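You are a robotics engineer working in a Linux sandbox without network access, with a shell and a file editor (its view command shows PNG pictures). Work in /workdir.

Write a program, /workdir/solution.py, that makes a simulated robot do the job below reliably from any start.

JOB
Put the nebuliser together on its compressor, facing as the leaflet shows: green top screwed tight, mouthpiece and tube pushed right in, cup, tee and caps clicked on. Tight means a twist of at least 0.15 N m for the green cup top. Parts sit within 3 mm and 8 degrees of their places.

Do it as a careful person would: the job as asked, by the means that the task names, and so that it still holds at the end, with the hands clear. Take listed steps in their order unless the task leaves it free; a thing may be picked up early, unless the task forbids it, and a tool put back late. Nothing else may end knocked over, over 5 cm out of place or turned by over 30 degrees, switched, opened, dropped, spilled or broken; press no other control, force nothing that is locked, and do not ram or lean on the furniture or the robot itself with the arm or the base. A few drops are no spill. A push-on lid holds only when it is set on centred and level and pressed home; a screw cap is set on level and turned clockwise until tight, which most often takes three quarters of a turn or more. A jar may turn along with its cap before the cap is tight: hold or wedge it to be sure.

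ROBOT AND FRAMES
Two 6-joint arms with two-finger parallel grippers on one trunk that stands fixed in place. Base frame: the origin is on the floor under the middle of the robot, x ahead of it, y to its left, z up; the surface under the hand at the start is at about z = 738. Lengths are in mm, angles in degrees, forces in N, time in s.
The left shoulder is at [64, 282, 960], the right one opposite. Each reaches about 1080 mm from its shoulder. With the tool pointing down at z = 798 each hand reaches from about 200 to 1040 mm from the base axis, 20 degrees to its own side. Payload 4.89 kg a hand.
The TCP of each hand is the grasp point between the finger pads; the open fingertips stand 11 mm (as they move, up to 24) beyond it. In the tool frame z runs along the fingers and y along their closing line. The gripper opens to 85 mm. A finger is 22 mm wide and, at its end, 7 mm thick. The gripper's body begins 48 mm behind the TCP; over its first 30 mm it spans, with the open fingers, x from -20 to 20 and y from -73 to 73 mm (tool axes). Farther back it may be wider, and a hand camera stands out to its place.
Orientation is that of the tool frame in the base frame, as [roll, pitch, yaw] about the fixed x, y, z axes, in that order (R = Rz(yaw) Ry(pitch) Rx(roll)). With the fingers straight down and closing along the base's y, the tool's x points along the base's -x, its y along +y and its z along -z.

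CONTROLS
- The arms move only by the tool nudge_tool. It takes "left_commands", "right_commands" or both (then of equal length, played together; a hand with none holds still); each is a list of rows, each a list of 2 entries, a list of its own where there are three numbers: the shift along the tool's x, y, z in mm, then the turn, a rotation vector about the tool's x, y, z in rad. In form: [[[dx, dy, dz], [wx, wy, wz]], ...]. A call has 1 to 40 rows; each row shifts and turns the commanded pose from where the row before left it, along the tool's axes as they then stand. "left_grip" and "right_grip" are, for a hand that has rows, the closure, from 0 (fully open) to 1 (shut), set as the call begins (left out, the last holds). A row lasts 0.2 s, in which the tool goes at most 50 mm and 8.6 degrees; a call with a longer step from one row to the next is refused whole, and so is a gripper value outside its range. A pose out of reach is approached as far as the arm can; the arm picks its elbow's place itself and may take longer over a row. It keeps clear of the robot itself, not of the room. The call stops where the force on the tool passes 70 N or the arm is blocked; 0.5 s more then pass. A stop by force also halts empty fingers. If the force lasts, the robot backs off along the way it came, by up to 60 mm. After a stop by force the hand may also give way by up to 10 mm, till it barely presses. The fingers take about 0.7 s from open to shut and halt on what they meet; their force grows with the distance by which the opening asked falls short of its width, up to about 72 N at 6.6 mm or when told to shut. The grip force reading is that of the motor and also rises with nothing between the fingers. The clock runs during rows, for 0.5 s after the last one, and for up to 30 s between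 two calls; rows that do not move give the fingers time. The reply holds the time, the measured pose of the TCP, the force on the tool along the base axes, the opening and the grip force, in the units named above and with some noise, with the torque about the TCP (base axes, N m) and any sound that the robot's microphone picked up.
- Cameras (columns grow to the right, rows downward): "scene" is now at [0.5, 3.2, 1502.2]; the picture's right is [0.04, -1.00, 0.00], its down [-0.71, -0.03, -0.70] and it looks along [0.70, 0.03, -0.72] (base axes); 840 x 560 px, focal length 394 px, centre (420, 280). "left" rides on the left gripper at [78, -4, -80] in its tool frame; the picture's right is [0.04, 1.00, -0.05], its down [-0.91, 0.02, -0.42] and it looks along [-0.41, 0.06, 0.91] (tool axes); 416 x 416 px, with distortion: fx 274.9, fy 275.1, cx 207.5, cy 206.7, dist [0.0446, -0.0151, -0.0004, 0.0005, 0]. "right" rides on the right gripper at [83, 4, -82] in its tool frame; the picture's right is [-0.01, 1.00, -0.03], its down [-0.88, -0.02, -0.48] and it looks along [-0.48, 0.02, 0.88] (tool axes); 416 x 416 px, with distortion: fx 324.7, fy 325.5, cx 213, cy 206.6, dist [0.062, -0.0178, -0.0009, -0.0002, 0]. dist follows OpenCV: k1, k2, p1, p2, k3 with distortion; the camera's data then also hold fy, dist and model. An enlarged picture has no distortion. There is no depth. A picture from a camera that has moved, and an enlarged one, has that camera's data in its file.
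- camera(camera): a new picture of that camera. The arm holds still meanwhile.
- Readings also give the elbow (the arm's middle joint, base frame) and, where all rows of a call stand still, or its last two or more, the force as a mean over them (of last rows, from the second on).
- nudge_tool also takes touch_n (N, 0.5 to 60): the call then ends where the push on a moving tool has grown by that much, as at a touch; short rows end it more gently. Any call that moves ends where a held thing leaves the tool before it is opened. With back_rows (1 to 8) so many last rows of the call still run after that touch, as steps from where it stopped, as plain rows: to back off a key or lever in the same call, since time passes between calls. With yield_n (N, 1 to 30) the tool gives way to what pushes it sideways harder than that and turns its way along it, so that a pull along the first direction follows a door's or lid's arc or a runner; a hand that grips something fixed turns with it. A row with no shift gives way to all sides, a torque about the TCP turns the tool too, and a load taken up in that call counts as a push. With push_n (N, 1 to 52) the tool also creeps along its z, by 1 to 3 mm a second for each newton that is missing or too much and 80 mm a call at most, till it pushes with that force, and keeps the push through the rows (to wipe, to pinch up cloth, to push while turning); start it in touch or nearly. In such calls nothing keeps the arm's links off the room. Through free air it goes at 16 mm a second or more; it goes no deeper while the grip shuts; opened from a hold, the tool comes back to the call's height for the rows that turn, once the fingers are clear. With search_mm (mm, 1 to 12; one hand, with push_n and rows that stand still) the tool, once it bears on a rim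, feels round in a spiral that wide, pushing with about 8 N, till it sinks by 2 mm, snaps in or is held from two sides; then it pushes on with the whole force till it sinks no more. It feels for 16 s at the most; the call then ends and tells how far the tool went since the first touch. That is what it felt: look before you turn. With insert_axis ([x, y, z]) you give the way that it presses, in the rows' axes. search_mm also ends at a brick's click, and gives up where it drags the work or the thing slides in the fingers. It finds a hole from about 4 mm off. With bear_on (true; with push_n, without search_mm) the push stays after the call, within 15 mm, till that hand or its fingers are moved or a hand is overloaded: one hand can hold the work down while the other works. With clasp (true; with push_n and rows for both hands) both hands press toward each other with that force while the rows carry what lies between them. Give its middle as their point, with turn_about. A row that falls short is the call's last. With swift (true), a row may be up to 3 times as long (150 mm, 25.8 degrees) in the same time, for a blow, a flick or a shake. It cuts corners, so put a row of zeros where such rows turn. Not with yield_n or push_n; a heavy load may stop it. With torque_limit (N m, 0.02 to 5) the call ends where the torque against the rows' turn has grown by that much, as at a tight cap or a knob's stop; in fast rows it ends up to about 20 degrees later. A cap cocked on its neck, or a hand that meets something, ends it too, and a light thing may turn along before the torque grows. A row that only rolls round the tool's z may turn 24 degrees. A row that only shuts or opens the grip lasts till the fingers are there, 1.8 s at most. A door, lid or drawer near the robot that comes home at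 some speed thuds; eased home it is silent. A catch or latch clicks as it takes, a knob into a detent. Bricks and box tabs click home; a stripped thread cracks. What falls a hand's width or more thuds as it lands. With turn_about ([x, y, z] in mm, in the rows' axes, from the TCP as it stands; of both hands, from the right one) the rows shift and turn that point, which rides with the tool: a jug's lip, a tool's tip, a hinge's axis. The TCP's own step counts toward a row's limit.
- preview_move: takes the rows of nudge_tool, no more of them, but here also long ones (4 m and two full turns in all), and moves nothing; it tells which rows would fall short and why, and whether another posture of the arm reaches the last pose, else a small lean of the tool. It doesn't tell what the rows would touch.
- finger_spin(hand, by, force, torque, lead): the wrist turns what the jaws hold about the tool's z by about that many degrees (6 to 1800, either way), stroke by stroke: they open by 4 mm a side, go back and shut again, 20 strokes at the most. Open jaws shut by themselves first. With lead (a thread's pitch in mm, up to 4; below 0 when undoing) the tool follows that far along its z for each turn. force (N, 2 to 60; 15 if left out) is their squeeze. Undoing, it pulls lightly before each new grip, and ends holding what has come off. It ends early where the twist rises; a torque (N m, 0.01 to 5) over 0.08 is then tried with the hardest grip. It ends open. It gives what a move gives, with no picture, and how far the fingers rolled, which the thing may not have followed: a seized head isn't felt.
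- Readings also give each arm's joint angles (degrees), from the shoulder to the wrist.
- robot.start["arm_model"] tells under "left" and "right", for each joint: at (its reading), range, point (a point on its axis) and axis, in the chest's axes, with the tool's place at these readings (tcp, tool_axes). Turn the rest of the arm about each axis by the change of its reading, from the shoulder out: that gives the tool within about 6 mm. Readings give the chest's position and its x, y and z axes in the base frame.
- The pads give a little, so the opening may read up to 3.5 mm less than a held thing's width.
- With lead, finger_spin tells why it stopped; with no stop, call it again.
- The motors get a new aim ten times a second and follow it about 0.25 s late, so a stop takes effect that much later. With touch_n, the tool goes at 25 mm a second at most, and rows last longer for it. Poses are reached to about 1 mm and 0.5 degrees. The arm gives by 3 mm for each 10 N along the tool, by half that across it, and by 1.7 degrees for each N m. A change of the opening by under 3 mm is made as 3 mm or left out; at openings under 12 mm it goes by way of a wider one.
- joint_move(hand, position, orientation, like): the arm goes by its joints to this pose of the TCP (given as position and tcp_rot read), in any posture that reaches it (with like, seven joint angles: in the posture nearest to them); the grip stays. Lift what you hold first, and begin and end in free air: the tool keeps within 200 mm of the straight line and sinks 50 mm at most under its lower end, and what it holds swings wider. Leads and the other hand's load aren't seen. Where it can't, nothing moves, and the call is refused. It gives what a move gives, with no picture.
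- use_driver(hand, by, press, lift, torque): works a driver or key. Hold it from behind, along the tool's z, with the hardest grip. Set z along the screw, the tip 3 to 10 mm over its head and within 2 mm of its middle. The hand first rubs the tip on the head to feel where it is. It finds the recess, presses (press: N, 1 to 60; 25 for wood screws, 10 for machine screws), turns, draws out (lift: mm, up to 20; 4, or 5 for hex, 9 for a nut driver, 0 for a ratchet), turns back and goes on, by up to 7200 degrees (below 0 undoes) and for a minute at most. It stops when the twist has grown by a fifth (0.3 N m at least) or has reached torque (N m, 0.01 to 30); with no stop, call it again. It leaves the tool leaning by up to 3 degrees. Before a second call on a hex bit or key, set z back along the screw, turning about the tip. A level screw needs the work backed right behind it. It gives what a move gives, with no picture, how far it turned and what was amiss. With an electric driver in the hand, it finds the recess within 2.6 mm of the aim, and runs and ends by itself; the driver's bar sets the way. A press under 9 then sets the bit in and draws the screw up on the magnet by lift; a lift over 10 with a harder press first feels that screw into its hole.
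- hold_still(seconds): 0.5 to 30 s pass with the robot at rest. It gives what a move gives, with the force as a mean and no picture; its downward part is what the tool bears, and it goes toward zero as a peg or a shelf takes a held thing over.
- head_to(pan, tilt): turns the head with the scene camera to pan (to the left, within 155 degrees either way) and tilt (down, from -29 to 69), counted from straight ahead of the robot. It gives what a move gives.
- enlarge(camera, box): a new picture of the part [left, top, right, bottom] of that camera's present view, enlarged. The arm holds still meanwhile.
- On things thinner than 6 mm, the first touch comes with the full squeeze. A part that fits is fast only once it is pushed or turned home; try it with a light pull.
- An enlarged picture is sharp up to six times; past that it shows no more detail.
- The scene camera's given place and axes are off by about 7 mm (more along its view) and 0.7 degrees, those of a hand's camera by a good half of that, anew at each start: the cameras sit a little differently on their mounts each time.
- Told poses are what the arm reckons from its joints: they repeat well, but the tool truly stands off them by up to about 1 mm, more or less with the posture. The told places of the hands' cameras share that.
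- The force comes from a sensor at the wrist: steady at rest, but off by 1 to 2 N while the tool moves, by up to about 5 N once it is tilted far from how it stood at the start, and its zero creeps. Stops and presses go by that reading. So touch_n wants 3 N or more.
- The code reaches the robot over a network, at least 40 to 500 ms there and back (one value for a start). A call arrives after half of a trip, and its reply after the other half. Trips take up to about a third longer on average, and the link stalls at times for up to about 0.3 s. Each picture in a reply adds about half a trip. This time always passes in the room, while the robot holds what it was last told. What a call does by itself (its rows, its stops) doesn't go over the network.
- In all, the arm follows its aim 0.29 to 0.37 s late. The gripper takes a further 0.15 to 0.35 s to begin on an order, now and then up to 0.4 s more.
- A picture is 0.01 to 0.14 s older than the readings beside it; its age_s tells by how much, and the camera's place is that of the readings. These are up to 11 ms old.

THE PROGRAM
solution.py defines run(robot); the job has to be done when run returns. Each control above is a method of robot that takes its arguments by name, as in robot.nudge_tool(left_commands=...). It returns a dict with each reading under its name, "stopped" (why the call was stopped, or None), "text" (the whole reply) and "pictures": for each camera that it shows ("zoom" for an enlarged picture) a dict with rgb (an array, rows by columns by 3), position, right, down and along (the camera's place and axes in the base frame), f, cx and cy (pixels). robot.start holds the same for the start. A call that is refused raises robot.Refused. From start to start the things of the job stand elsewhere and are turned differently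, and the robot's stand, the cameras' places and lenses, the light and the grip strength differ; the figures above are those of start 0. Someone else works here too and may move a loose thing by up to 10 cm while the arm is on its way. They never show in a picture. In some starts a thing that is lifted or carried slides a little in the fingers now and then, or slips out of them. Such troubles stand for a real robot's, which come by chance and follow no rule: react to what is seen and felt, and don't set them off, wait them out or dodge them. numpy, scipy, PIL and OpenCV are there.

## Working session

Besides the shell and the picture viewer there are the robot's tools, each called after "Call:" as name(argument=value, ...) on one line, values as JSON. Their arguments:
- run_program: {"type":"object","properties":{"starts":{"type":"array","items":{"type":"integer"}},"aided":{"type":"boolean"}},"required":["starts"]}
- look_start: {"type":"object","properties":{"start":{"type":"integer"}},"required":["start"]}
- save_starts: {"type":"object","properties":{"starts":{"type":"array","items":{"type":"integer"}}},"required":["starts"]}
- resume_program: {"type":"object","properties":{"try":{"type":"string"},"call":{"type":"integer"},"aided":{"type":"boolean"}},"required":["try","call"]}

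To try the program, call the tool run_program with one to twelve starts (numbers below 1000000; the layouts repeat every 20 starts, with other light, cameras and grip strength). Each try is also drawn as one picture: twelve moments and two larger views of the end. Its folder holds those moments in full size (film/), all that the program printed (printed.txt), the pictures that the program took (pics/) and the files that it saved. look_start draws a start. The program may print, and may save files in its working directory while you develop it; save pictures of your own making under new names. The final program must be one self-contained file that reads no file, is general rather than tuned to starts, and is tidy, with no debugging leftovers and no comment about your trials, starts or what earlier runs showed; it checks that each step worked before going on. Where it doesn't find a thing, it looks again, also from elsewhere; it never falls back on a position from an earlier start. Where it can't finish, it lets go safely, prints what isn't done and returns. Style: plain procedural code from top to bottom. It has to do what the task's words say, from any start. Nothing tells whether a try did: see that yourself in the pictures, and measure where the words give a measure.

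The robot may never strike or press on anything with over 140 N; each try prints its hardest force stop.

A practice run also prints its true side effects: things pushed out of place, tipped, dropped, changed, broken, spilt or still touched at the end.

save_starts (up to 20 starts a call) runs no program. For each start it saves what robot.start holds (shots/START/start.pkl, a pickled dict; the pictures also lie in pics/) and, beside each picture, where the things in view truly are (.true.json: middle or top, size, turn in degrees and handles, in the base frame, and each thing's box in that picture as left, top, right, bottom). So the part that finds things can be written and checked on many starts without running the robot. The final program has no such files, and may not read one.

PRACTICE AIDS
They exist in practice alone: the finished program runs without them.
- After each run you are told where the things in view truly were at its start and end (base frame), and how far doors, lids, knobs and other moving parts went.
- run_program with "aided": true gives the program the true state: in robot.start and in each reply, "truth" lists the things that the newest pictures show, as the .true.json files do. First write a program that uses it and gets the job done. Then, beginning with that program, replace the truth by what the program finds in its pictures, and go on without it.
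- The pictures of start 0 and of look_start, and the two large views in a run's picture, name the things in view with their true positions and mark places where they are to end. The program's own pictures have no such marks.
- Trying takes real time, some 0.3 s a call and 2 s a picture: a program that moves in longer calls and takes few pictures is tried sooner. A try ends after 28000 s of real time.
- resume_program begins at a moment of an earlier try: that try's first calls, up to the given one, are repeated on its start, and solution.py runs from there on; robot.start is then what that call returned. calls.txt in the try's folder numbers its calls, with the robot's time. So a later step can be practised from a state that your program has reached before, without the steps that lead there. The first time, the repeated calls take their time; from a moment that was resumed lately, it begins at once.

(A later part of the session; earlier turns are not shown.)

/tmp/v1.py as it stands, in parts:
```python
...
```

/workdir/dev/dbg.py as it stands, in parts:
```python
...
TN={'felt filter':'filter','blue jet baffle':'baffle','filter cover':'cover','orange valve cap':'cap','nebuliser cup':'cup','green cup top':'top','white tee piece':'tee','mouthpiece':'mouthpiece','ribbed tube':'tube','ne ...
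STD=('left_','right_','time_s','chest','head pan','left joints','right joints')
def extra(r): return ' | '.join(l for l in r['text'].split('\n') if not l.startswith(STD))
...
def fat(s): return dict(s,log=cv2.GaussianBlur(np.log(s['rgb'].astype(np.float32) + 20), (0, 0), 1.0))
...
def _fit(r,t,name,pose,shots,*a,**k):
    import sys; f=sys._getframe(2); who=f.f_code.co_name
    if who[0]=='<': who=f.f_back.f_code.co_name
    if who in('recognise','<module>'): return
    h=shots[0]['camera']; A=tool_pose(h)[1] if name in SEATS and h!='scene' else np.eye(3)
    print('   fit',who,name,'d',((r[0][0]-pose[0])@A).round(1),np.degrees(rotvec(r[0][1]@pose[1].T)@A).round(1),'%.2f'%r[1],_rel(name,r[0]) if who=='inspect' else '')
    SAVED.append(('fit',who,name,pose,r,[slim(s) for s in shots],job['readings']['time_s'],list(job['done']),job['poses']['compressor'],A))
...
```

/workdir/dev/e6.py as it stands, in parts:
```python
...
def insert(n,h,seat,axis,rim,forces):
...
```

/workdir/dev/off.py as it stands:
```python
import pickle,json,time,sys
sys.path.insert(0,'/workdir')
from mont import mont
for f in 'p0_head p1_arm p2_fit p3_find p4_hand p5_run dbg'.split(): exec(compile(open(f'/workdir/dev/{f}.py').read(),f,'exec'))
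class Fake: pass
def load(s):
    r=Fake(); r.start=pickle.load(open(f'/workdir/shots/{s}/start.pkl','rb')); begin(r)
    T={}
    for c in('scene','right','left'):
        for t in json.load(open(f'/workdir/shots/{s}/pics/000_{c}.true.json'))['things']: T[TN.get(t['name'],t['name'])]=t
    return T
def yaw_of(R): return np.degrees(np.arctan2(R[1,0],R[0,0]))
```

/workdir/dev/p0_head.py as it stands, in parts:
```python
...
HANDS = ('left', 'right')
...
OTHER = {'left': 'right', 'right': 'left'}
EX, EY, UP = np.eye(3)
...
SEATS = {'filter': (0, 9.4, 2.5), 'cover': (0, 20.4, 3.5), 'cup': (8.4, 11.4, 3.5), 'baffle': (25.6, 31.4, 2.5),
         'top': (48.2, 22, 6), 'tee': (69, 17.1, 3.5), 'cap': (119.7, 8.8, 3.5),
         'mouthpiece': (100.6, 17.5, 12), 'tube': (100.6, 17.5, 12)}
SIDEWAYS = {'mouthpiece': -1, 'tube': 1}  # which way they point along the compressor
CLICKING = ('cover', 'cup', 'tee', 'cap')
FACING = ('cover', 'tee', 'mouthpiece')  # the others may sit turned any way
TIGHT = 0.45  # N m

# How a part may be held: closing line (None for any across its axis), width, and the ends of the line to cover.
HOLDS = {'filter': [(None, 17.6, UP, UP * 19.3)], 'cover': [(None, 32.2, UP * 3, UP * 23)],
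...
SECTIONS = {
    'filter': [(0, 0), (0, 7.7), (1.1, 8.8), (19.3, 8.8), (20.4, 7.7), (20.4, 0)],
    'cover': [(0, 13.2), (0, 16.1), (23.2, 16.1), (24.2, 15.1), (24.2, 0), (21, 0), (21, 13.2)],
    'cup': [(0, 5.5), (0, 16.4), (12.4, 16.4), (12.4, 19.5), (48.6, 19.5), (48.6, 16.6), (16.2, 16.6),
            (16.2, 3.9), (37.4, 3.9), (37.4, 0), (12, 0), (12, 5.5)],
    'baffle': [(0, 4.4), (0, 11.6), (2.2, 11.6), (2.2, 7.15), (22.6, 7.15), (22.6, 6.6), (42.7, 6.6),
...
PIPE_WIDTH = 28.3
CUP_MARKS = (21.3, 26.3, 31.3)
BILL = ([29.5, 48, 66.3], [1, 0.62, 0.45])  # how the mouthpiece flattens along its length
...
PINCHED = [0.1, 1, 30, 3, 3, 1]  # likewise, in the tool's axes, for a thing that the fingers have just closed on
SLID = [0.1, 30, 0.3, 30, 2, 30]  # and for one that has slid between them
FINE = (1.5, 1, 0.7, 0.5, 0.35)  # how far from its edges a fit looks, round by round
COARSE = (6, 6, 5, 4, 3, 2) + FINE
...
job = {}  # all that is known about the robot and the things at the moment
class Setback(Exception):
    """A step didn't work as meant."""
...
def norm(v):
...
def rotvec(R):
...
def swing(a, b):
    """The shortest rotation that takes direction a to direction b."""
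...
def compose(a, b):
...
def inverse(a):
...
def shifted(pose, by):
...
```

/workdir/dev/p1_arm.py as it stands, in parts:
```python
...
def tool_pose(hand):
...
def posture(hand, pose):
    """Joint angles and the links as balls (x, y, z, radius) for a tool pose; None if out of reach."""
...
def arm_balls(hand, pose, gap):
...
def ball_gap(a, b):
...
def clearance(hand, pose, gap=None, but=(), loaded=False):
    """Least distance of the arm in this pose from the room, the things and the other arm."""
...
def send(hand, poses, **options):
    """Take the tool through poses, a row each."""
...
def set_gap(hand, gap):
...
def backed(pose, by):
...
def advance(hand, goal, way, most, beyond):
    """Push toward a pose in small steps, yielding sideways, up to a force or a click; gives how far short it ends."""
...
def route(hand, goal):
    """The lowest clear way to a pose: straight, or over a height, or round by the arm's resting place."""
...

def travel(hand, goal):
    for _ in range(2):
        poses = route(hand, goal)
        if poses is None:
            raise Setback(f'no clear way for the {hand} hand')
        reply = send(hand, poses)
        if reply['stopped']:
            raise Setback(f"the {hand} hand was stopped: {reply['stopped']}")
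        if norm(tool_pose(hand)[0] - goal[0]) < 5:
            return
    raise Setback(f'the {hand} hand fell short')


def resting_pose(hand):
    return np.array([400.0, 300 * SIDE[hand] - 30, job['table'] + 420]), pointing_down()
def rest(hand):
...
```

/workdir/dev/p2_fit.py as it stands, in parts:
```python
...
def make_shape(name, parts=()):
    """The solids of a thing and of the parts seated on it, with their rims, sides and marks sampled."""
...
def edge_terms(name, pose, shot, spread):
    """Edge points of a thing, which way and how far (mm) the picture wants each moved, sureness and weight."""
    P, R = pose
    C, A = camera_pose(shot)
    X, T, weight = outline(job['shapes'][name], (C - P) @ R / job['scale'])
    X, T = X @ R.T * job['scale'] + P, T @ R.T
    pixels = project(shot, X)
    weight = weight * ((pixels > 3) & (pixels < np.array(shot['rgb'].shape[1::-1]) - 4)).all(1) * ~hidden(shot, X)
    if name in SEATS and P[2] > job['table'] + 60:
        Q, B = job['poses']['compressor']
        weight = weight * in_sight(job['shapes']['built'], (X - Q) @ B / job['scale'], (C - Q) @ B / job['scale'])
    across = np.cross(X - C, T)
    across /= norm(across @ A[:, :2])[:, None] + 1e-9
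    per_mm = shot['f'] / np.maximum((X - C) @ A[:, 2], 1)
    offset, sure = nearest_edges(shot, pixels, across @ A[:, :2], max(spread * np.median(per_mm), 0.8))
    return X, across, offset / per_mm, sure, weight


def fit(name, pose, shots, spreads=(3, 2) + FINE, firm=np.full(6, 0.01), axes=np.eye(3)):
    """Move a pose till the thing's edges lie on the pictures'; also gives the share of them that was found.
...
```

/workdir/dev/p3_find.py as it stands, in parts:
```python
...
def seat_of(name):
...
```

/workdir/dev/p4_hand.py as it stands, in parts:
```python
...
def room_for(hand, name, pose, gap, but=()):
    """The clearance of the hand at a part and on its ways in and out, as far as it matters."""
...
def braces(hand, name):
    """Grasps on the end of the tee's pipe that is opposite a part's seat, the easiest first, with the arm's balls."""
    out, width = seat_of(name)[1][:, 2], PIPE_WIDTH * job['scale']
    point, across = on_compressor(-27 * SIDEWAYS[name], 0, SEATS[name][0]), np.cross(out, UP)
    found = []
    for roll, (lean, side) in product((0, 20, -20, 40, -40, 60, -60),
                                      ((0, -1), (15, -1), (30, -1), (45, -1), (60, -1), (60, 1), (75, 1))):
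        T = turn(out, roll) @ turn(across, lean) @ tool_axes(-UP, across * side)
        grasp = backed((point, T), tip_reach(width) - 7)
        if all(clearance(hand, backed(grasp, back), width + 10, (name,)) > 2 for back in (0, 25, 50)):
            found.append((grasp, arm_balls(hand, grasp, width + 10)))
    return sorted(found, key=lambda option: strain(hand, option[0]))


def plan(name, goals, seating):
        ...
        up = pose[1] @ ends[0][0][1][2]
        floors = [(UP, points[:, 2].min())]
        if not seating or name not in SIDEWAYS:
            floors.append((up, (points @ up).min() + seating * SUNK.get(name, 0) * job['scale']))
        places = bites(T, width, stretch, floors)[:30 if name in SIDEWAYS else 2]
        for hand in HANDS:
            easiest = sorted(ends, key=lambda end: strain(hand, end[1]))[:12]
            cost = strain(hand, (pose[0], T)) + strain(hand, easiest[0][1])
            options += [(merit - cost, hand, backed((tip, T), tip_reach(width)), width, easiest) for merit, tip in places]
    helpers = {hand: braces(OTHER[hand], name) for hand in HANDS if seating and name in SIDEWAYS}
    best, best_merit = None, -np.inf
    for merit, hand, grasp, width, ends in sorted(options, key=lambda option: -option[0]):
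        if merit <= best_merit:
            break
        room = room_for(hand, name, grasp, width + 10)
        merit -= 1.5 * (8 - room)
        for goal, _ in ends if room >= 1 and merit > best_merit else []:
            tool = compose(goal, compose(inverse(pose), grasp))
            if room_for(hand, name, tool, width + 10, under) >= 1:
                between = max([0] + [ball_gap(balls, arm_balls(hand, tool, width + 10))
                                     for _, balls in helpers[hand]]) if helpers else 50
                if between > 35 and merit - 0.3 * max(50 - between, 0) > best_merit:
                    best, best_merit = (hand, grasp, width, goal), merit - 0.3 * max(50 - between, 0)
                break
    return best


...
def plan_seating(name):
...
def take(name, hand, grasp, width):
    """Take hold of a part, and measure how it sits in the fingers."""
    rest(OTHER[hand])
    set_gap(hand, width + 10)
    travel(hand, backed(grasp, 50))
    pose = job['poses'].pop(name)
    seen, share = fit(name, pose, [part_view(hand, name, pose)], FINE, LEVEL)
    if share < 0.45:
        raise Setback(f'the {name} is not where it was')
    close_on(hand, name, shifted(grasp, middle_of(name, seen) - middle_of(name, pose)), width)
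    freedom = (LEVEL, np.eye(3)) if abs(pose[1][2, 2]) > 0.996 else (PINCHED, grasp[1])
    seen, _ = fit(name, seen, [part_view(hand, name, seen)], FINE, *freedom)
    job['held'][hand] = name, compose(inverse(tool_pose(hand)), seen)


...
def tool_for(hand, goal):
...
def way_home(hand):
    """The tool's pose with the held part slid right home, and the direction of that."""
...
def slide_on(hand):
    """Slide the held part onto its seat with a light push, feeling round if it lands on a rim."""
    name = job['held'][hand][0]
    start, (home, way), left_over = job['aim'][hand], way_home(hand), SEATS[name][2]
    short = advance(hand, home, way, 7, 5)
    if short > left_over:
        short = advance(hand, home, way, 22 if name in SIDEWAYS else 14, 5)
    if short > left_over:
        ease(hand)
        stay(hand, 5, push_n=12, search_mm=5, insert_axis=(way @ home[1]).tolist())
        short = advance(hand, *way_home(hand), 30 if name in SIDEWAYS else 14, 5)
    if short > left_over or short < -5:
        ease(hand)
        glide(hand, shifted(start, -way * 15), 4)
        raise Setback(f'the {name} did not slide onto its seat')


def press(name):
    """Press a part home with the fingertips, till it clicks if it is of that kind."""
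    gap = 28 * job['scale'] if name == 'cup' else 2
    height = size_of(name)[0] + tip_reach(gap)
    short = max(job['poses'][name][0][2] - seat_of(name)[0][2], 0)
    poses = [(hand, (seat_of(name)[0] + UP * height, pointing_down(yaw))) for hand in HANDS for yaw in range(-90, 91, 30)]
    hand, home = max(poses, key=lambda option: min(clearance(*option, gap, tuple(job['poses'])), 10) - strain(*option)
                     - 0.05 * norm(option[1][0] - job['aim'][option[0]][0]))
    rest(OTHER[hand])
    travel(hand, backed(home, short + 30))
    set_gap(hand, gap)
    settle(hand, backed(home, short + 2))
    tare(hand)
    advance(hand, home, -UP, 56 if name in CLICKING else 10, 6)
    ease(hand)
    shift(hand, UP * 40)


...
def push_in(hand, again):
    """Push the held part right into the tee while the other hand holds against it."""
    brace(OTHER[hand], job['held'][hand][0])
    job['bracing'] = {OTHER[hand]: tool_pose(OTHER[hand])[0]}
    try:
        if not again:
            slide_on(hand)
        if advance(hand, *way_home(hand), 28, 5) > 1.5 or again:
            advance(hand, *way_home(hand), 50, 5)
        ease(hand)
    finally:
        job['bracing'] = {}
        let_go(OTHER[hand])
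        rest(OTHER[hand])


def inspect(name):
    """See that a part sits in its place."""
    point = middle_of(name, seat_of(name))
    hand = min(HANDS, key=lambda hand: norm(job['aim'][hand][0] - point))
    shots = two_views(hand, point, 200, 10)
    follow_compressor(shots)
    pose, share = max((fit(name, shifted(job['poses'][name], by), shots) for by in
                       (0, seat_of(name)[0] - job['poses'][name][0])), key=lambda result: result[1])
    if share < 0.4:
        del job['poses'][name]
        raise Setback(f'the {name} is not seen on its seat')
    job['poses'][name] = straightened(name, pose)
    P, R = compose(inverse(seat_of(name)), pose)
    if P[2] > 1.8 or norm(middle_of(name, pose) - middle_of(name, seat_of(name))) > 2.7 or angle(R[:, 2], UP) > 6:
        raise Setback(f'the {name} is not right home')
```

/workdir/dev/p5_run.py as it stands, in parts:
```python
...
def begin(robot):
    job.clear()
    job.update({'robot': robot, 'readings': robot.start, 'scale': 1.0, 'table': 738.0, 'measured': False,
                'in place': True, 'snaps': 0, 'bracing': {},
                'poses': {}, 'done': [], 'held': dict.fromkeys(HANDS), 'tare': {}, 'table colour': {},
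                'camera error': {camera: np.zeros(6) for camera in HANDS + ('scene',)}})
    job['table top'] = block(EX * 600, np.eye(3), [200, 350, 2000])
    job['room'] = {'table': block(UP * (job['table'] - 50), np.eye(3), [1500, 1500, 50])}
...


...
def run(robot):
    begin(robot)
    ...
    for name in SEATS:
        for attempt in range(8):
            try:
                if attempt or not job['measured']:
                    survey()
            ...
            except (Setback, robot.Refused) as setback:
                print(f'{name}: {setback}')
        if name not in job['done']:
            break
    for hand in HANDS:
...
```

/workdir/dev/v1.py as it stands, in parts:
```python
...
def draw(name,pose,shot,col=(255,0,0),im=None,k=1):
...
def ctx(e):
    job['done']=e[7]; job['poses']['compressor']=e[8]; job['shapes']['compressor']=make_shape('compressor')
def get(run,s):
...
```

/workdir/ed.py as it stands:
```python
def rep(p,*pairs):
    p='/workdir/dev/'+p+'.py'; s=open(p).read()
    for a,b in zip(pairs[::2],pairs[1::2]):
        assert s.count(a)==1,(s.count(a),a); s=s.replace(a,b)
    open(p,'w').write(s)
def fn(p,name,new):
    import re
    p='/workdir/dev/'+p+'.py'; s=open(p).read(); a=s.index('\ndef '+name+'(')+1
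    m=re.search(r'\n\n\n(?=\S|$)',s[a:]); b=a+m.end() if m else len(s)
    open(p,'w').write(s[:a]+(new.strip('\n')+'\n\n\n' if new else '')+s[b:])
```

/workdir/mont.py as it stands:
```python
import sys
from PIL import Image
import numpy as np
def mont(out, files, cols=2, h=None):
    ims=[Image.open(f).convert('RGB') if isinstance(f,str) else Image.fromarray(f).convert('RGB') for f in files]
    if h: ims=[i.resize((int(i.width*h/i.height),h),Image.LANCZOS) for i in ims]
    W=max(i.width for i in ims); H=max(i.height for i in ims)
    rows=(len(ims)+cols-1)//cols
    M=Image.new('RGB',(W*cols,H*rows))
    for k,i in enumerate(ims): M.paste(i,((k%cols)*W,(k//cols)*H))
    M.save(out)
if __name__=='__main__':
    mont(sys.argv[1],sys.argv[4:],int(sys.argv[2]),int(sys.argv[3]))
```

```bash
cd /workdir && sed -i "s/^STD=('left_'/STD=('stops so far','left_'/" dev/dbg.py && grep -v "^   ! [0-9]* stops so far: 1, the hardest at 70 N$" runs/018_start8/log.txt | grep -v "rec .* scene" | sed -n '/plan .* filter/,/DONE filter/p' | cut -c1-140 | head -40; sed -n 193,201p runs/018_start8/calls.txt | cut -c1-250; ls runs/018_start8/pics | sed -n '1,200p' | tr '\n' ' ' | cut -c1-300
cat > /tmp/t5.py <<'E'
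exec(open('/workdir/dev/off.py').read())
for s in (0,8,4):
    load(s); job.update(pickle.load(open(f'runs/018_start{s}/job_cap.pkl','rb'))); job['aim']={h:resting_pose(h) for h in HANDS}
    n='mouthpiece'; h,g,wd,goal=plan_seating(n); job['held'][h]=n,compose(inverse(g),job['poses'].pop(n)); job['aim'][h]=shifted(g,UP*40)
    job['readings'][h+'_finger_gap']=wd;job['readings'][OTHER[h]+'_finger_gap']=38
    t=tool_for(h,goal); o=goal[1][:,2]
    print(s,h,posture(h,g)[0].round(),[None if posture(h,p) is None else posture(h,p)[0].round() for p in (t,shifted(t,o*34),shifted(t,o*34+UP*60))])
    job['aim'][h]=shifted(t,o*22); other=arm_balls(h,t,40); k=OTHER[h]
    for gr,b in braces(k,n):
        if ball_gap(b,other)>30: print('  ',(gr[1][:,2]).round(2),round(ball_gap(b,other)),[round(clearance(k,p)) for p in (gr,backed(gr,50),shifted(backed(gr,50),UP*60),shifted(backed(gr,50),UP*130))],bool(route(k,backed(gr,50))),posture(k,gr)[0].round())
E
python3 /tmp/t5.py
```

```text
  plan 108 filter seat right lean 0>0 tip [-0.  -0.  11.3] room 8.0
   fit take filter d [ 0.1  0.2 -0. ] [0. 0. 0.] 0.78 
  grip filter -2.7 16.1
   fit take filter d [ 0.5 -0.3  0. ] [-0.   0.   0.1] 0.69 
   ! 124 stopped in row 6 (right hand): the held thing left the tool; the commanded pose is now the measured one
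filter: the filter slipped out of the fingers
   rec filter right 2 [ 687. -195.  732.] -> [ 670.1 -190.7  745.7] (89, -33) 0.73 col 0.73 0.1s
  plan filter True none 0.1s
  plan 139 filter transfer right lean 60>29 tip [0.  3.5 7.1] room 5.6
   fit take filter d [-0.7 -0.1 -1.2] [ 0.6 -0.  -0.3] 0.76 
  grip filter -2.7 20.3
   fit take filter d [ 0.7  0.8 -0. ] [ 0.2  0.7 -0.3] 0.64 
   fit has_slid filter d [ 0.1 -0.3  0.5] [ 0.4  2.1 -0.2] 0.57 
   fit has_slid filter d [ 0.5 -0.2 -0. ] [-0.   0.4  0.1] 0.63 
   fit has_slid filter d [-1.5 -0.   2.7] [-0.  -0.5  0. ] 0.73 
  adv 164 2.5 short -0.1 F 4.1 aside 0.6
   rec filter right 2 [ 540. -140.  732.] -> [ 541.1 -140.2  742.6] (0, 0) 0.80 col 0.64 0.1s
  plan 175 filter seat right lean 0>0 tip [ 0.   0.  11.3] room 8.0
   fit take filter d [-0.   0.2 -0. ] [-0.   0.   0.1] 0.78 
  grip filter -3.0 22.5
   fit take filter d [0.6 0.7 0. ] [-0.  -0.   0.1] 0.65 
   fit has_slid filter d [-0.   0.1  0.1] [-0.3 -0.1  0. ] 0.29 
   fit has_slid filter d [1.9 0.5 0. ] [-0.3 -1.2 -0. ] 0.45 
   fit has_slid filter d [-0.9  0.1  4.2] [-0. -1. -0.] 0.58 
filter: the filter slid in the fingers
   fit has_slid filter d [0.1 0.4 0.5] [-0.7  0.9 -0. ] 0.58 
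   fit has_slid filter d [0.2 0.  0. ] [-0.5 -0.6 -0. ] 0.55 
   fit has_slid filter d [-1.2  0.   2.2] [-0.   0.4 -0. ] 0.61 
   ! 198 stops so far: 1, the hardest at 70 N | stopped in row 1 (right hand): the force on the tool passed its limit at 70 N (the readings 
  adv 198 2.5 short 3.8 F 4.2 aside 1.6
   rec filter right 2 [ 540. -120.  732.] -> [ 541.6 -124.5  742.5] (0, 0) 0.81 col 0.68 0.1s
  plan 215 filter seat right lean 0>0 tip [ 0.   0.  11.3] room 8.0
   fit take filter d [ 0.1  0.  -0. ] [ 0.  -0.   0.1] 0.79 
  grip filter -3.0 21.9
   fit take filter d [0.3 0.8 0. ] [ 0.  -0.   0.1] 0.61 
   fit has_slid filter d [-0.9  0.   0.7] [ 0.4 -1.1  0. ] 0.56 
   fit has_slid filter d [-0.4  0.   0. ] [-0.  -0.9 -0. ] 0.59 
   fit has_slid filter d [-1.9  0.   2.1] [-0.  -0.4  0. ] 0.65 
   fit follow_compressor compressor d [-0.  -0.1  0. ] [ 0. -0.  0.] 0.75 
   fit follow_compressor compressor d [-0.  -0.1  0. ] [ 0. -0.  0.] 0.75 
193 333.4 s nudge_tool
194 334.9 s nudge_tool
195 336.0 s nudge_tool
196 337.1 s nudge_tool
197 338.1 s nudge_tool
198 339.5 s nudge_tool
199 340.6 s nudge_tool
200 342.1 s nudge_tool
201 343.9 s nudge_tool
000_left.json 000_left.png 000_right.json 000_right.png 000_scene.json 000_scene.png 005_scene.json 005_scene.png 006_zoom.json 006_zoom.png 007_zoom.json 007_zoom.png 008_zoom.json 008_zoom.png 009_zoom.json 009_zoom.png 010_zoom.json 010_zoom.png 011_zoom.json 011_zoom.png 015_zoom.json 015_zoom.p
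  plan 0 mouthpiece seat right lean 16>5 tip [ 0.  -4.5 39.4] room 8.0
0 right [ -5.  44.  93. 153.  89. -46.] [array([ 25.,  52.,  48., 104.,  86., 134.]), array([ 26.,  57.,  38.,  99.,  86., 136.]), array([ 26.,  57.,  29.,  90.,  86., 136.])]
   [ 0.87  0.22 -0.43] 39 [3, 35, 18, -32] False [ 36.  51.  89. 193. 134. 101.]
   [ 0.59  0.71 -0.38] 38 [5, 8, -38, -85] False [ 40.  56.  65. 120. 157. -45.]
   [ 0.59  0.71 -0.38] 38 [5, 8, -38, -85] False [ 40.  56.  65. 120. 157. 135.]
   [ 0.81  0.47 -0.35] 51 [3, 36, -11, -63] False [ 39.  56.  79. 179. 151. 110.]
  plan 0 mouthpiece seat right lean 12>1 tip [ 0.  -6.4 36.6] room 8.0
8 right [ -7.  23. 138. 171.  83. -44.] [array([ 34.,  47.,  57., 103.,  91., 144.]), array([ 36.,  52.,  48.,  99.,  91., 145.]), array([ 36.,  51.,  41.,  91.,  91., 145.])]
   [ 0.69  0.29 -0.66] 43 [5, 20, -6, -33] False [ 36.  32. 109. 171. 130. 106.]
   [ 0.66  0.52 -0.54] 50 [5, 9, -41, -72] False [ 40.  37. 102. 157. 145. 118.]
   [ 0.87 -0.03 -0.48] 37 [3, 30, 10, -41] False [ 31.  37. 120. 215. 115.  96.]
   [ 0.87  0.22 -0.43] 49 [3, 34, 33, -14] False [ 38.  41. 113. 206. 135. 103.]
   [ 0.81  0.46 -0.35] 56 [3, 35, 39, -11] False [ 42.  45. 105. 190. 152. 114.]
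  plan 0 mouthpiece seat right lean 1>2 tip [ 0.  -7.5 46. ] room 8.0
4 right [   6.   45.   85.  129.   91. -124.] [array([22., 61., 30., 89., 90., 13.]), None, None]
   [ 0.77 -0.34 -0.54] 34 [5, 36, 23, 10] True [ 21.  41. 106. 204.  88.  49.]
   [ 0.86  0.14 -0.5 ] 48 [5, 37, 39, 32] True [ 33.  46.  96. 194. 126.  24.]
   [ 0.88 -0.03 -0.47] 55 [5, 37, 35, 26] True [ 30.  45. 100. 205. 114.  37.]
   [ 0.83  0.3  -0.47] 55 [5, 37, 33, 30] True [ 36.  49.  90. 185. 137.  12.]
   [ 0.91 -0.18 -0.38] 51 [5, 37, 34, 26] True [ 27.  47. 103. 217. 104.  50.]
   [ 0.81  0.45 -0.38] 51 [4, 19, -11, -13] True [ 38.  53.  84. 179. 149.  -1.]
   [ 0.88 -0.03 -0.47] 33 [5, 37, 35, 26] True [  30.   45.  100.  205.  114. -143.]
   [ 0.83  0.3  -0.47] 33 [5, 37, 21, 6] True [  36.   49.   90.  185.  137. -168.]
   [ 0.79 -0.49 -0.35] 36 [3, 36, 28, 30] True [ 18.  47. 107. 223.  77.  63.]
   [ 0.91 -0.18 -0.38] 51 [5, 37, 34, 26] True [  27.   47.  103.  217.  104. -130.]
   [ 0.92 -0.29 -0.25] 47 [4, 37, 36, 36] True [ 24.  52. 104. 231.  96.  65.]
   [ 0.92 -0.29 -0.25] 47 [4, 37, 36, 36] True [  24.   52.  104.  231.   96. -115.]
   [ 0.95  0.15 -0.26] 52 [5, 39, 49, 41] True [  35.   55.   92.  217.  132. -166.]
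   [ 0.97  0.06 -0.24] 59 [5, 39, 45, 44] True [  33.   55.   95.  222.  126. -149.]
   [ 0.98 -0.01 -0.2 ] 63 [5, 38, 42, 42] True [  32.   56.   96.  229.  120. -132.]
   [ 0.93  0.32 -0.2 ] 63 [4, 39, 42, 21] True [ 38.  60.  84. 214. 145. 156.]
   [ 0.99 -0.07 -0.13] 55 [5, 14, 43, 42] True [  31.   58.   96.  236.  116. -115.]
   [ 0.92  0.37 -0.13] 55 [4, 18, 43, 6] True [ 39.  64.  79. 218. 150. 132.]
```

```bash
cd /workdir && cat > /tmp/v2.py <<'E'
exec(open('/tmp/v1.py').read())
S=get(18,8)
es=[e for e in S if e[0]=='fit' and e[2]=='filter']
ims=[]
for i in (1,4,6,9,12):
    e=es[i]; ctx(e); sh=fat(e[5][0]); print(e[1],e[4][1],e[6])
    ims.append(draw('filter',e[4][0],sh,(255,0,0),draw('filter',e[3],sh,(0,255,0))))
mont('/tmp/a.png',ims,5,380)
E
sed -i "s/job\['shapes'\]\['compressor'\]=make_shape('compressor')/job['shapes']['compressor']=job['shapes']['built']=make_shape('compressor',job['done'])/" /tmp/v1.py dev/v1.py; python3 /tmp/v2.py
cat > solution.py <<'E'
def run(robot):
    print(robot.start['text'])
    for i in range(4):
        r=robot.nudge_tool(right_commands=[[[0,0,1.5],[0,0,0]]])
        print(r['right_position'],r['right_wrist_force'],r['right_finger_gap'],r['stopped'])
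E
```

```text
take 0.6896798675336642 227.6
has_slid 0.5674141868335438 281.3
has_slid 0.733667621176511 281.3
has_slid 0.28921982650202566 328.0
has_slid 0.5813490539835897 331.7
```

View /tmp/a.png

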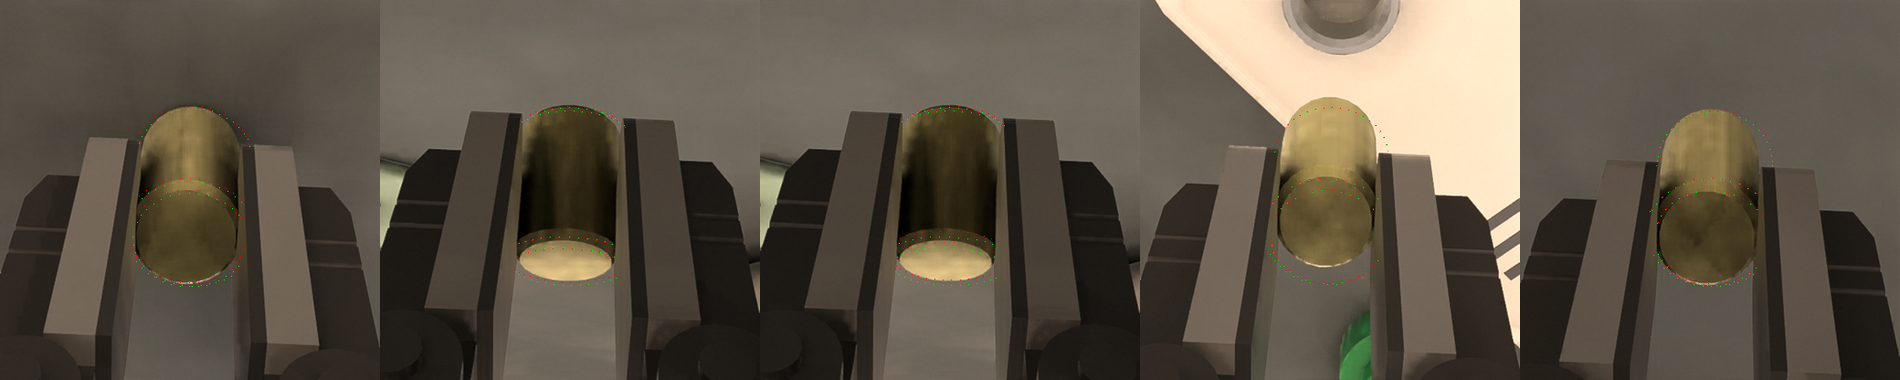

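Call:
resume_program(try="018_start8", call=196)

```text
start 8: the program ran to its end; ended at 343 s after 4 calls; force stops 0; side effects: nb filter is still touched; picture: runs/019_start8/film.png
truly, at the start (base frame, mm): nebuliser compressor middle [613.0, 59.0, 776.0], turned -106.0 degrees; felt filter middle [722.0, -305.0, 742.0], turned 88.0 degrees; blue jet baffle middle [416.0, 234.0, 754.0], turned 174.0 degrees; mouthpiece middle [518.0, -302.0, 744.0], turned 38.0 degrees; ribbed tube middle [790.0, -225.0, 745.0], turned 84.0 degrees; filter cover middle [455.0, -192.0, 744.0], turned -128.0 degrees; nebuliser cup middle [447.0, 173.0, 751.0], turned 8.0 degrees; green cup top middle [762.0, 103.0, 750.0], turned -3.0 degrees; white tee piece middle [551.0, 244.0, 746.0], turned 81.0 degrees; orange valve cap middle [781.0, 345.0, 738.0], turned 76.0 degrees; drying rack middle [678.0, -197.0, 740.0], turned -92.0 degrees
truly, at the end (base frame, mm): nebuliser compressor middle [613.0, 59.0, 776.0], turned -106.0 degrees; felt filter middle [540.0, -121.0, 742.0], turned -94.0 degrees; blue jet baffle middle [416.0, 234.0, 754.0], turned 174.0 degrees; mouthpiece middle [518.0, -302.0, 744.0], turned 38.0 degrees; filter cover middle [455.0, -192.0, 744.0], turned -128.0 degrees; nebuliser cup middle [447.0, 173.0, 751.0], turned 8.0 degrees; green cup top middle [762.0, 103.0, 750.0], turned -3.0 degrees; white tee piece middle [551.0, 244.0, 746.0], turned 81.0 degrees; orange valve cap middle [781.0, 345.0, 738.0], turned 76.0 degrees; drying rack middle [678.0, -197.0, 740.0], turned -92.0 degrees; nebuliser leaflet middle [966.0, -30.0, 864.0], turned -90.0 degrees
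time_s: 337.1
left_position: [398.6, 269.4, 1152.5]
left_tcp_rot: [179.9, 0.0, -179.6]
left_wrist_force: [0.5, 0.6, -0.2]
left_wrist_torque: [-0.1, 0.08, 0.01]
left_finger_gap: 85.1
left_finger_force: 0.0
left_joint angles: [2.9, -19.9, 0.0, 104.8, 84.9, 90.1, 3.3]
left_elbow: [-85.2, 419.9, 1359.9]
right_position: [541.0, -120.2, 775.3]
right_tcp_rot: [-179.7, -1.5, -150.2]
right_wrist_force: [0.9, 0.2, 1.3]
right_wrist_torque: [-0.03, 0.13, 0.01]
right_finger_gap: 14.0
right_finger_force: 22.9
right_joint angles: [18.5, 30.2, 0.0, 111.4, 140.2, 90.6, -11.3]
right_elbow: [261.0, -345.0, 1327.1]
right joints allow a turn about the tool's z of: [180.0, -160.0]
chest position: [-0.0, -0.2, 960.0]
chest axes: [[1.0, 0.0, 0.0], [0.0, 1.0, 0.0], [0.0, 0.0, 1.0]]
head pan, tilt: [0.0, 47.9]
[541.2, -120.3, 773.5] [0.7, 0.3, 0.9] 14.0 None
[541.1, -120.4, 772.7] [0.4, 0.4, 0.7] 14.0 None
[540.9, -120.4, 770.6] [0.6, 1.1, 1.0] 14.0 None
[541.0, -120.3, 770.5] [0.2, 0.8, 3.4] 14.0 None
```

```bash
cd /workdir && cat > /tmp/v2.py <<'E'
exec(open('/tmp/v1.py').read())
S=get(18,8)
es=[e for e in S if e[0]=='fit' and e[2]=='filter']
base=np.array(SECTIONS['filter']); so=sys.stdout
for i in (1,4,12):
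    e=es[i]; ctx(e); sh=fat(e[5][0]); o=[]
    for k,kz in ((1,1),(.92,1),(.88,1),(.84,1),(.8,1),(.84,.92),(.84,1.06)):
        SECTIONS['filter']=[tuple(p) for p in base*[kz,k]]; job['shapes']['filter']=make_shape('filter')
        r=fit('filter',e[3],[sh],FINE,PINCHED,e[9]); o.append('%.2f'%r[1]+str(((r[0][0]-e[3][0])@e[9]).round(1)))
    print(*o)
e=[e for e in S if e[0]=='fit' and e[2]=='mouthpiece' and e[1]=='inspect'][0]; ctx(e)
ims=[draw('mouthpiece',e[4][0],fat(sh),(255,0,0),draw('mouthpiece',seat_of('mouthpiece'),fat(sh),(0,255,0),k=3),k=3)[300:950,300:950] for sh in e[5]]
mont('/tmp/a.png',ims,2,650)
E
python3 /tmp/v2.py
```

```text
Traceback (most recent call last):
  File "/tmp/v2.py", line 9, in <module>
    r=fit('filter',e[3],[sh],FINE,PINCHED,e[9]); o.append('%.2f'%r[1]+str(((r[0][0]-e[3][0])@e[9]).round(1)))
  File "dbg", line 31, in g
  File "dbg", line 47, in _fit
AttributeError: 'NoneType' object has no attribute 'f_code'
```

View /tmp/a.png

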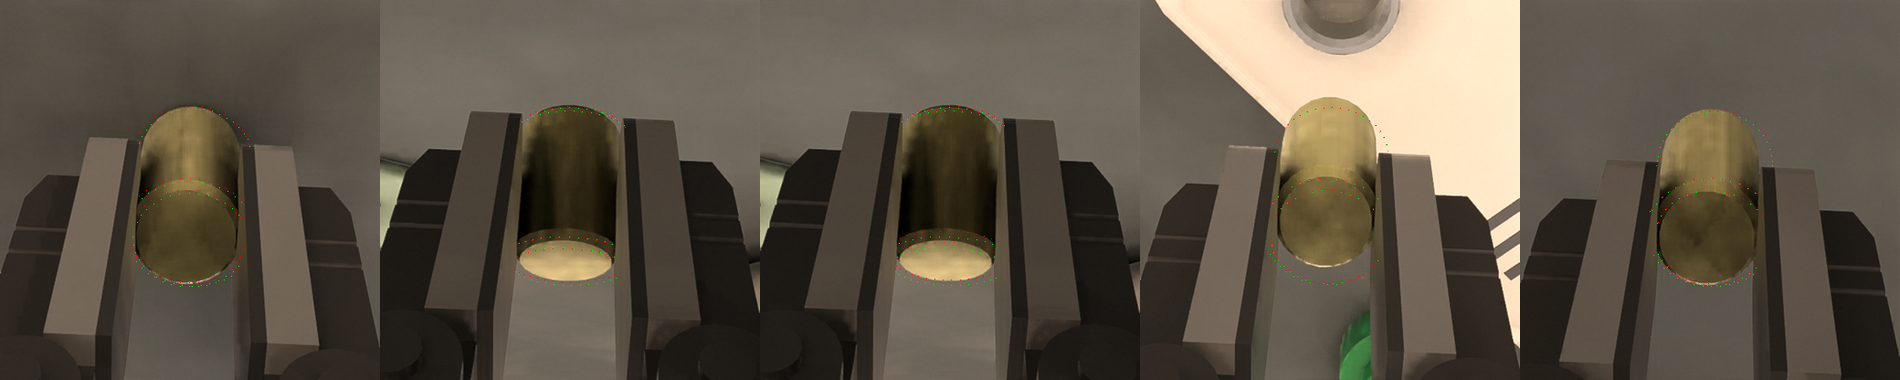

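```bash
cd /workdir && sed -i "s/    if who\[0\]=='<': who=f.f_back/    if who[0]=='<' and f.f_back: who=f.f_back/" dev/dbg.py && python3 /tmp/v2.py
```

```text
0.69[ 0.4 -0.1  0. ] 0.75[ 0.5 -0.6 -0. ] 0.72[ 0.8 -0.5 -0. ] 0.67[ 1.2 -0.5 -0. ] 0.64[ 1.8 -0.5 -0. ] 0.58[ 0.7 -0.5 -0. ] 0.74[ 1.4 -0.5 -0. ]
0.63[ 0.5 -0.2 -0. ] 0.73[ 0.6 -0.3  0.1] 0.75[ 0.6 -0.3  0.1] 0.74[ 0.6 -0.2  0. ] 0.73[ 0.7 -0.2  0. ] 0.65[ 0.6 -0.1 -0.1] 0.69[ 1.4 -0.2  0. ]
0.55[0.2 0.  0. ] 0.70[ 0.4 -0.6  0. ] 0.70[ 0.5 -0.6 -0. ] 0.64[ 0.6 -0.7 -0. ] 0.62[ 1.5 -0.6 -0. ] 0.57[ 0.1 -0.6 -0. ] 0.72[ 1.2 -0.6 -0. ]
```

View /tmp/a.png

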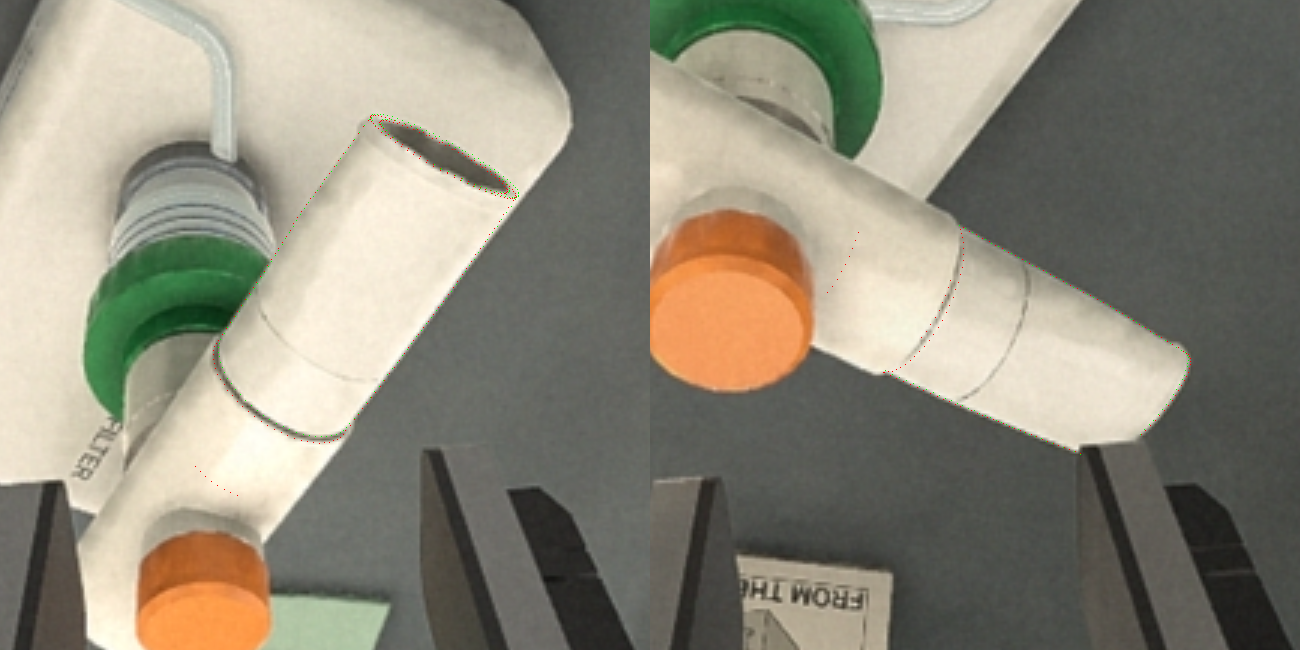

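```bash
cd /workdir && cat > /tmp/e.py <<'E'
import sys; sys.path.insert(0,'/workdir')
from ed import *
rep('p0_head',"'mouthpiece': (100.6, 17.5, 12), 'tube': (100.6, 17.5, 12)","'mouthpiece': (100.6, 17.5, 15.5), 'tube': (100.6, 17.5, 15.5)",
"FINE = (","SEATED = [30, 30, 0.01, 30, 30, 0.01]  # and, in its own axes, for one that is on its seat\nFINE = (",
"CUP_MARKS =","SQUEEZED = {'filter': (0.9, 0.9, 1)}  # how soft parts shrink in the fingers\nCUP_MARKS =")
rep('p2_fit',"""    X, T = X @ R.T * job['scale'] + P, T @ R.T
""","""    if any(held and held[0] == name for held in job['held'].values()):
        X = X * SQUEEZED.get(name, 1)
    X, T = X @ R.T * job['scale'] + P, T @ R.T
""")
fn('p1_arm','travel','''
def travel(hand, goal):
    for _ in range(3):
        poses = route(hand, goal)
        if poses is None:
            raise Setback(f'no clear way for the {hand} hand')
        reply = send(hand, poses)
        if reply['stopped']:
            raise Setback(f"the {hand} hand was stopped: {reply['stopped']}")
        if norm(tool_pose(hand)[0] - goal[0]) < 4.5:
            return
        job['aim'][hand] = tool_pose(hand)
    raise Setback(f'the {hand} hand fell short')
''')
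rep('p4_hand',"""            found.append((grasp, arm_balls(hand, grasp, width + 10)))
""","""            balls = arm_balls(hand, grasp, width + 10)
            way_in = [balls[balls[:, 3] > 15] + np.r_[UP * rise - T[:, 2] * 50, 0] for rise in (0, 70, 140)]
            found.append((grasp, np.vstack([balls] + way_in)))
""","the easiest first, with the arm's balls.","the easiest first, with the room they need.",
"""            if room_for(hand, name, tool, width + 10, under) >= 1:
""","""            hover = shifted(tool, goal[1][:, 2] * 40 * seating + UP * 60)
            if posture(hand, hover) and room_for(hand, name, tool, width + 10, under) >= 1:
""","""            options += [(merit""","""            cost += 3 * sum(side == hand and norm(rotvec(axes.T @ pose[1].T @ T)) < 0.7 for side, axes in job['failed'])
            options += [(merit""",
"""    rest(OTHER[hand])
    set_gap(hand, width + 10)
    travel(hand, backed(grasp, 50))
    pose = job""","""    job['trying'] = [(hand, job['poses'][name][1].T @ grasp[1])]
    rest(OTHER[hand])
    set_gap(hand, width + 10)
    travel(hand, backed(grasp, 50))
    pose = job""",
"""    seen, _ = fit(name, seen, [part_view""","""    job['held'][hand] = name, compose(inverse(tool_pose(hand)), seen)
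    seen, _ = fit(name, seen, [part_view""",
"way_home(hand), SEATS[name][2]\n","way_home(hand), SEATS[name][2] * job['scale']\n",
"22 if name in SIDEWAYS else 14","14","30 if name in SIDEWAYS else 14","14",
"advance(hand, *way_home(hand), 50, 5)","advance(hand, *way_home(hand), FIRM, 5)","56 if name in CLICKING","FIRM if name in CLICKING",
"""    pose, share = max((fit(name, shifted(job['poses'][name], by), shots) for by in
                       (0, seat_of(name)[0] - job['poses'][name][0])), key=lambda result: result[1])
    if share < 0.4:
""","""    (P, R), (home, axes) = job['poses'][name], seat_of(name)
    out = axes[:, 2]
    fits = [fit(name, (home + out * short, swing(R[:, 2], out) @ R), shots, firm=SEATED, axes=axes)
            for short in (0, (P - home) @ out)]
    loose, share = fit(name, (P, R), shots)
    pose, share = max(fits + [(loose, share - 0.1)], key=lambda result: result[1])
    if share < 0.4:
""")
rep('p0_head',"TIGHT = 0.45  # N m\n","TIGHT = 0.45  # N m\nFIRM = 57  # N, the hardest push for a click or a fit\n")
rep('p5_run',"""        for attempt in range(8):
            try:
""","""        job['failed'] = []
        for attempt in range(8):
            job['trying'] = []
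            try:
""","""                print(f'{name}: {setback}')
""","""                print(f'{name}: {setback}')
                job['failed'] += job['trying']
""","'bracing': {},","'bracing': {}, 'failed': [],")
E
python3 /tmp/e.py; python3 /tmp/t4.py | cut -c1-200 | head -21;  python3 /tmp/t5.py | grep -v "^   .*True"
```

```text
-108.95416005670565 [24.32  3.87  0.01]
0 -109 mouthpiece [19, 40] left lean 1 cam -1.0 z 36 13 56 0.4s tube [25, 7] right lean 0 cam 1.0 z 48 18 66 0.5s
1 -98 mouthpiece [20, 40] left lean 1 cam -1.0 z 40 12 51 0.5s tube [37, 11] right lean 0 cam 1.0 z 53 29 74 0.7s
2 143 mouthpiece [44, 29] right lean 11 cam 1.0 z 39 11 55 1.0s tube [3, 18] left lean 0 cam 1.0 z 58 12 81 0.3s
3 107 mouthpiece [39, 18] right lean 11 cam 1.0 z 39 21 57 0.6s tube [11, 27] left lean 0 cam -1.0 z 57 13 64 0.4s
4 -169 mouthpiece [40, 44] left lean 1 cam -1.0 z 40 10 51 0.6s tube [5, 3] left lean 0 cam 1.0 z 56 1 50 0.3s
5 -95 mouthpiece [19, 37] left lean 1 cam -1.0 z 43 11 50 0.5s tube [36, 11] right lean 0 cam 1.0 z 53 28 73 0.6s
6 84 mouthpiece [27, 18] right lean 11 cam 1.0 z 38 14 52 0.3s tube [5, 35] left lean 15 cam -1.0 z 52 14 58 0.5s
7 -75 mouthpiece [5, 41] left lean 11 cam 1.0 z 39 23 58 0.4s tube [37, 28] right lean 0 cam 1.0 z 57 28 81 0.9s
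8 -106 mouthpiece [33, 42] left lean 1 cam -1.0 z 37 13 57 0.5s tube [36, 6] right lean 0 cam 1.0 z 53 27 73 0.6s
9 -23 mouthpiece [5, 15] right lean 1 cam 1.0 z 39 1 39 0.5s tube [39, 31] right lean 0 cam -1.0 z 48 10 52 0.8s
10 -4 mouthpiece [7, 12] right lean 1 cam 1.0 z 41 1 55 0.3s tube [34, 38] left lean 0 cam -1.0 z 58 6 52 0.5s
11 -7 mouthpiece [13, 17] right lean 1 cam 1.0 z 36 5 56 0.2s tube [38, 33] right lean 0 cam -1.0 z 58 13 51 0.6s
12 -90 mouthpiece [11, 36] left lean 1 cam -1.0 z 43 11 52 0.4s tube [36, 17] right lean 0 cam 1.0 z 57 29 80 0.6s
13 -106 mouthpiece [26, 40] left lean 1 cam -1.0 z 37 14 57 0.5s tube [29, 6] right lean 0 cam 1.0 z 53 21 72 0.5s
14 -80 mouthpiece [22, 37] left lean 1 cam -1.0 z 42 11 52 0.5s tube [40, 8] right lean 0 cam 1.0 z 56 32 79 0.6s
15 -173 mouthpiece [42, 41] left lean 1 cam -1.0 z 39 9 51 0.5s tube [10, 8] right lean 0 cam 1.0 z 54 3 72 0.3s
16 -8 mouthpiece [5, 14] right lean 1 cam 1.0 z 40 1 52 0.2s tube [32, 36] left lean 15 cam -1.0 z 56 12 51 0.6s
17 124 mouthpiece [43, 28] right lean 11 cam 1.0 z 40 17 57 0.6s tube [5, 20] left lean 0 cam -1.0 z 54 6 59 0.3s
18 177 mouthpiece [39, 41] tube [2, 3] right lean 0 cam 1.0 z 57 1 53 0.2s
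19 -98 mouthpiece [28, 39] left lean 1 cam -1.0 z 38 12 58 0.6s tube [36, 5] right lean 0 cam 1.0 z 54 28 76 0.5s
  plan mouthpiece True none 1.6sTraceback (most recent call last):
  File "/tmp/t5.py", line 4, in <module>
    n='mouthpiece'; h,g,wd,goal=plan_seating(n); job['held'][h]=n,compose(inverse(g),job['poses'].pop(n)); job['aim'][h]=shifted(g,UP*40)
                    ^^^^^^^^^^^
TypeError: cannot unpack non-iterable NoneType object
```

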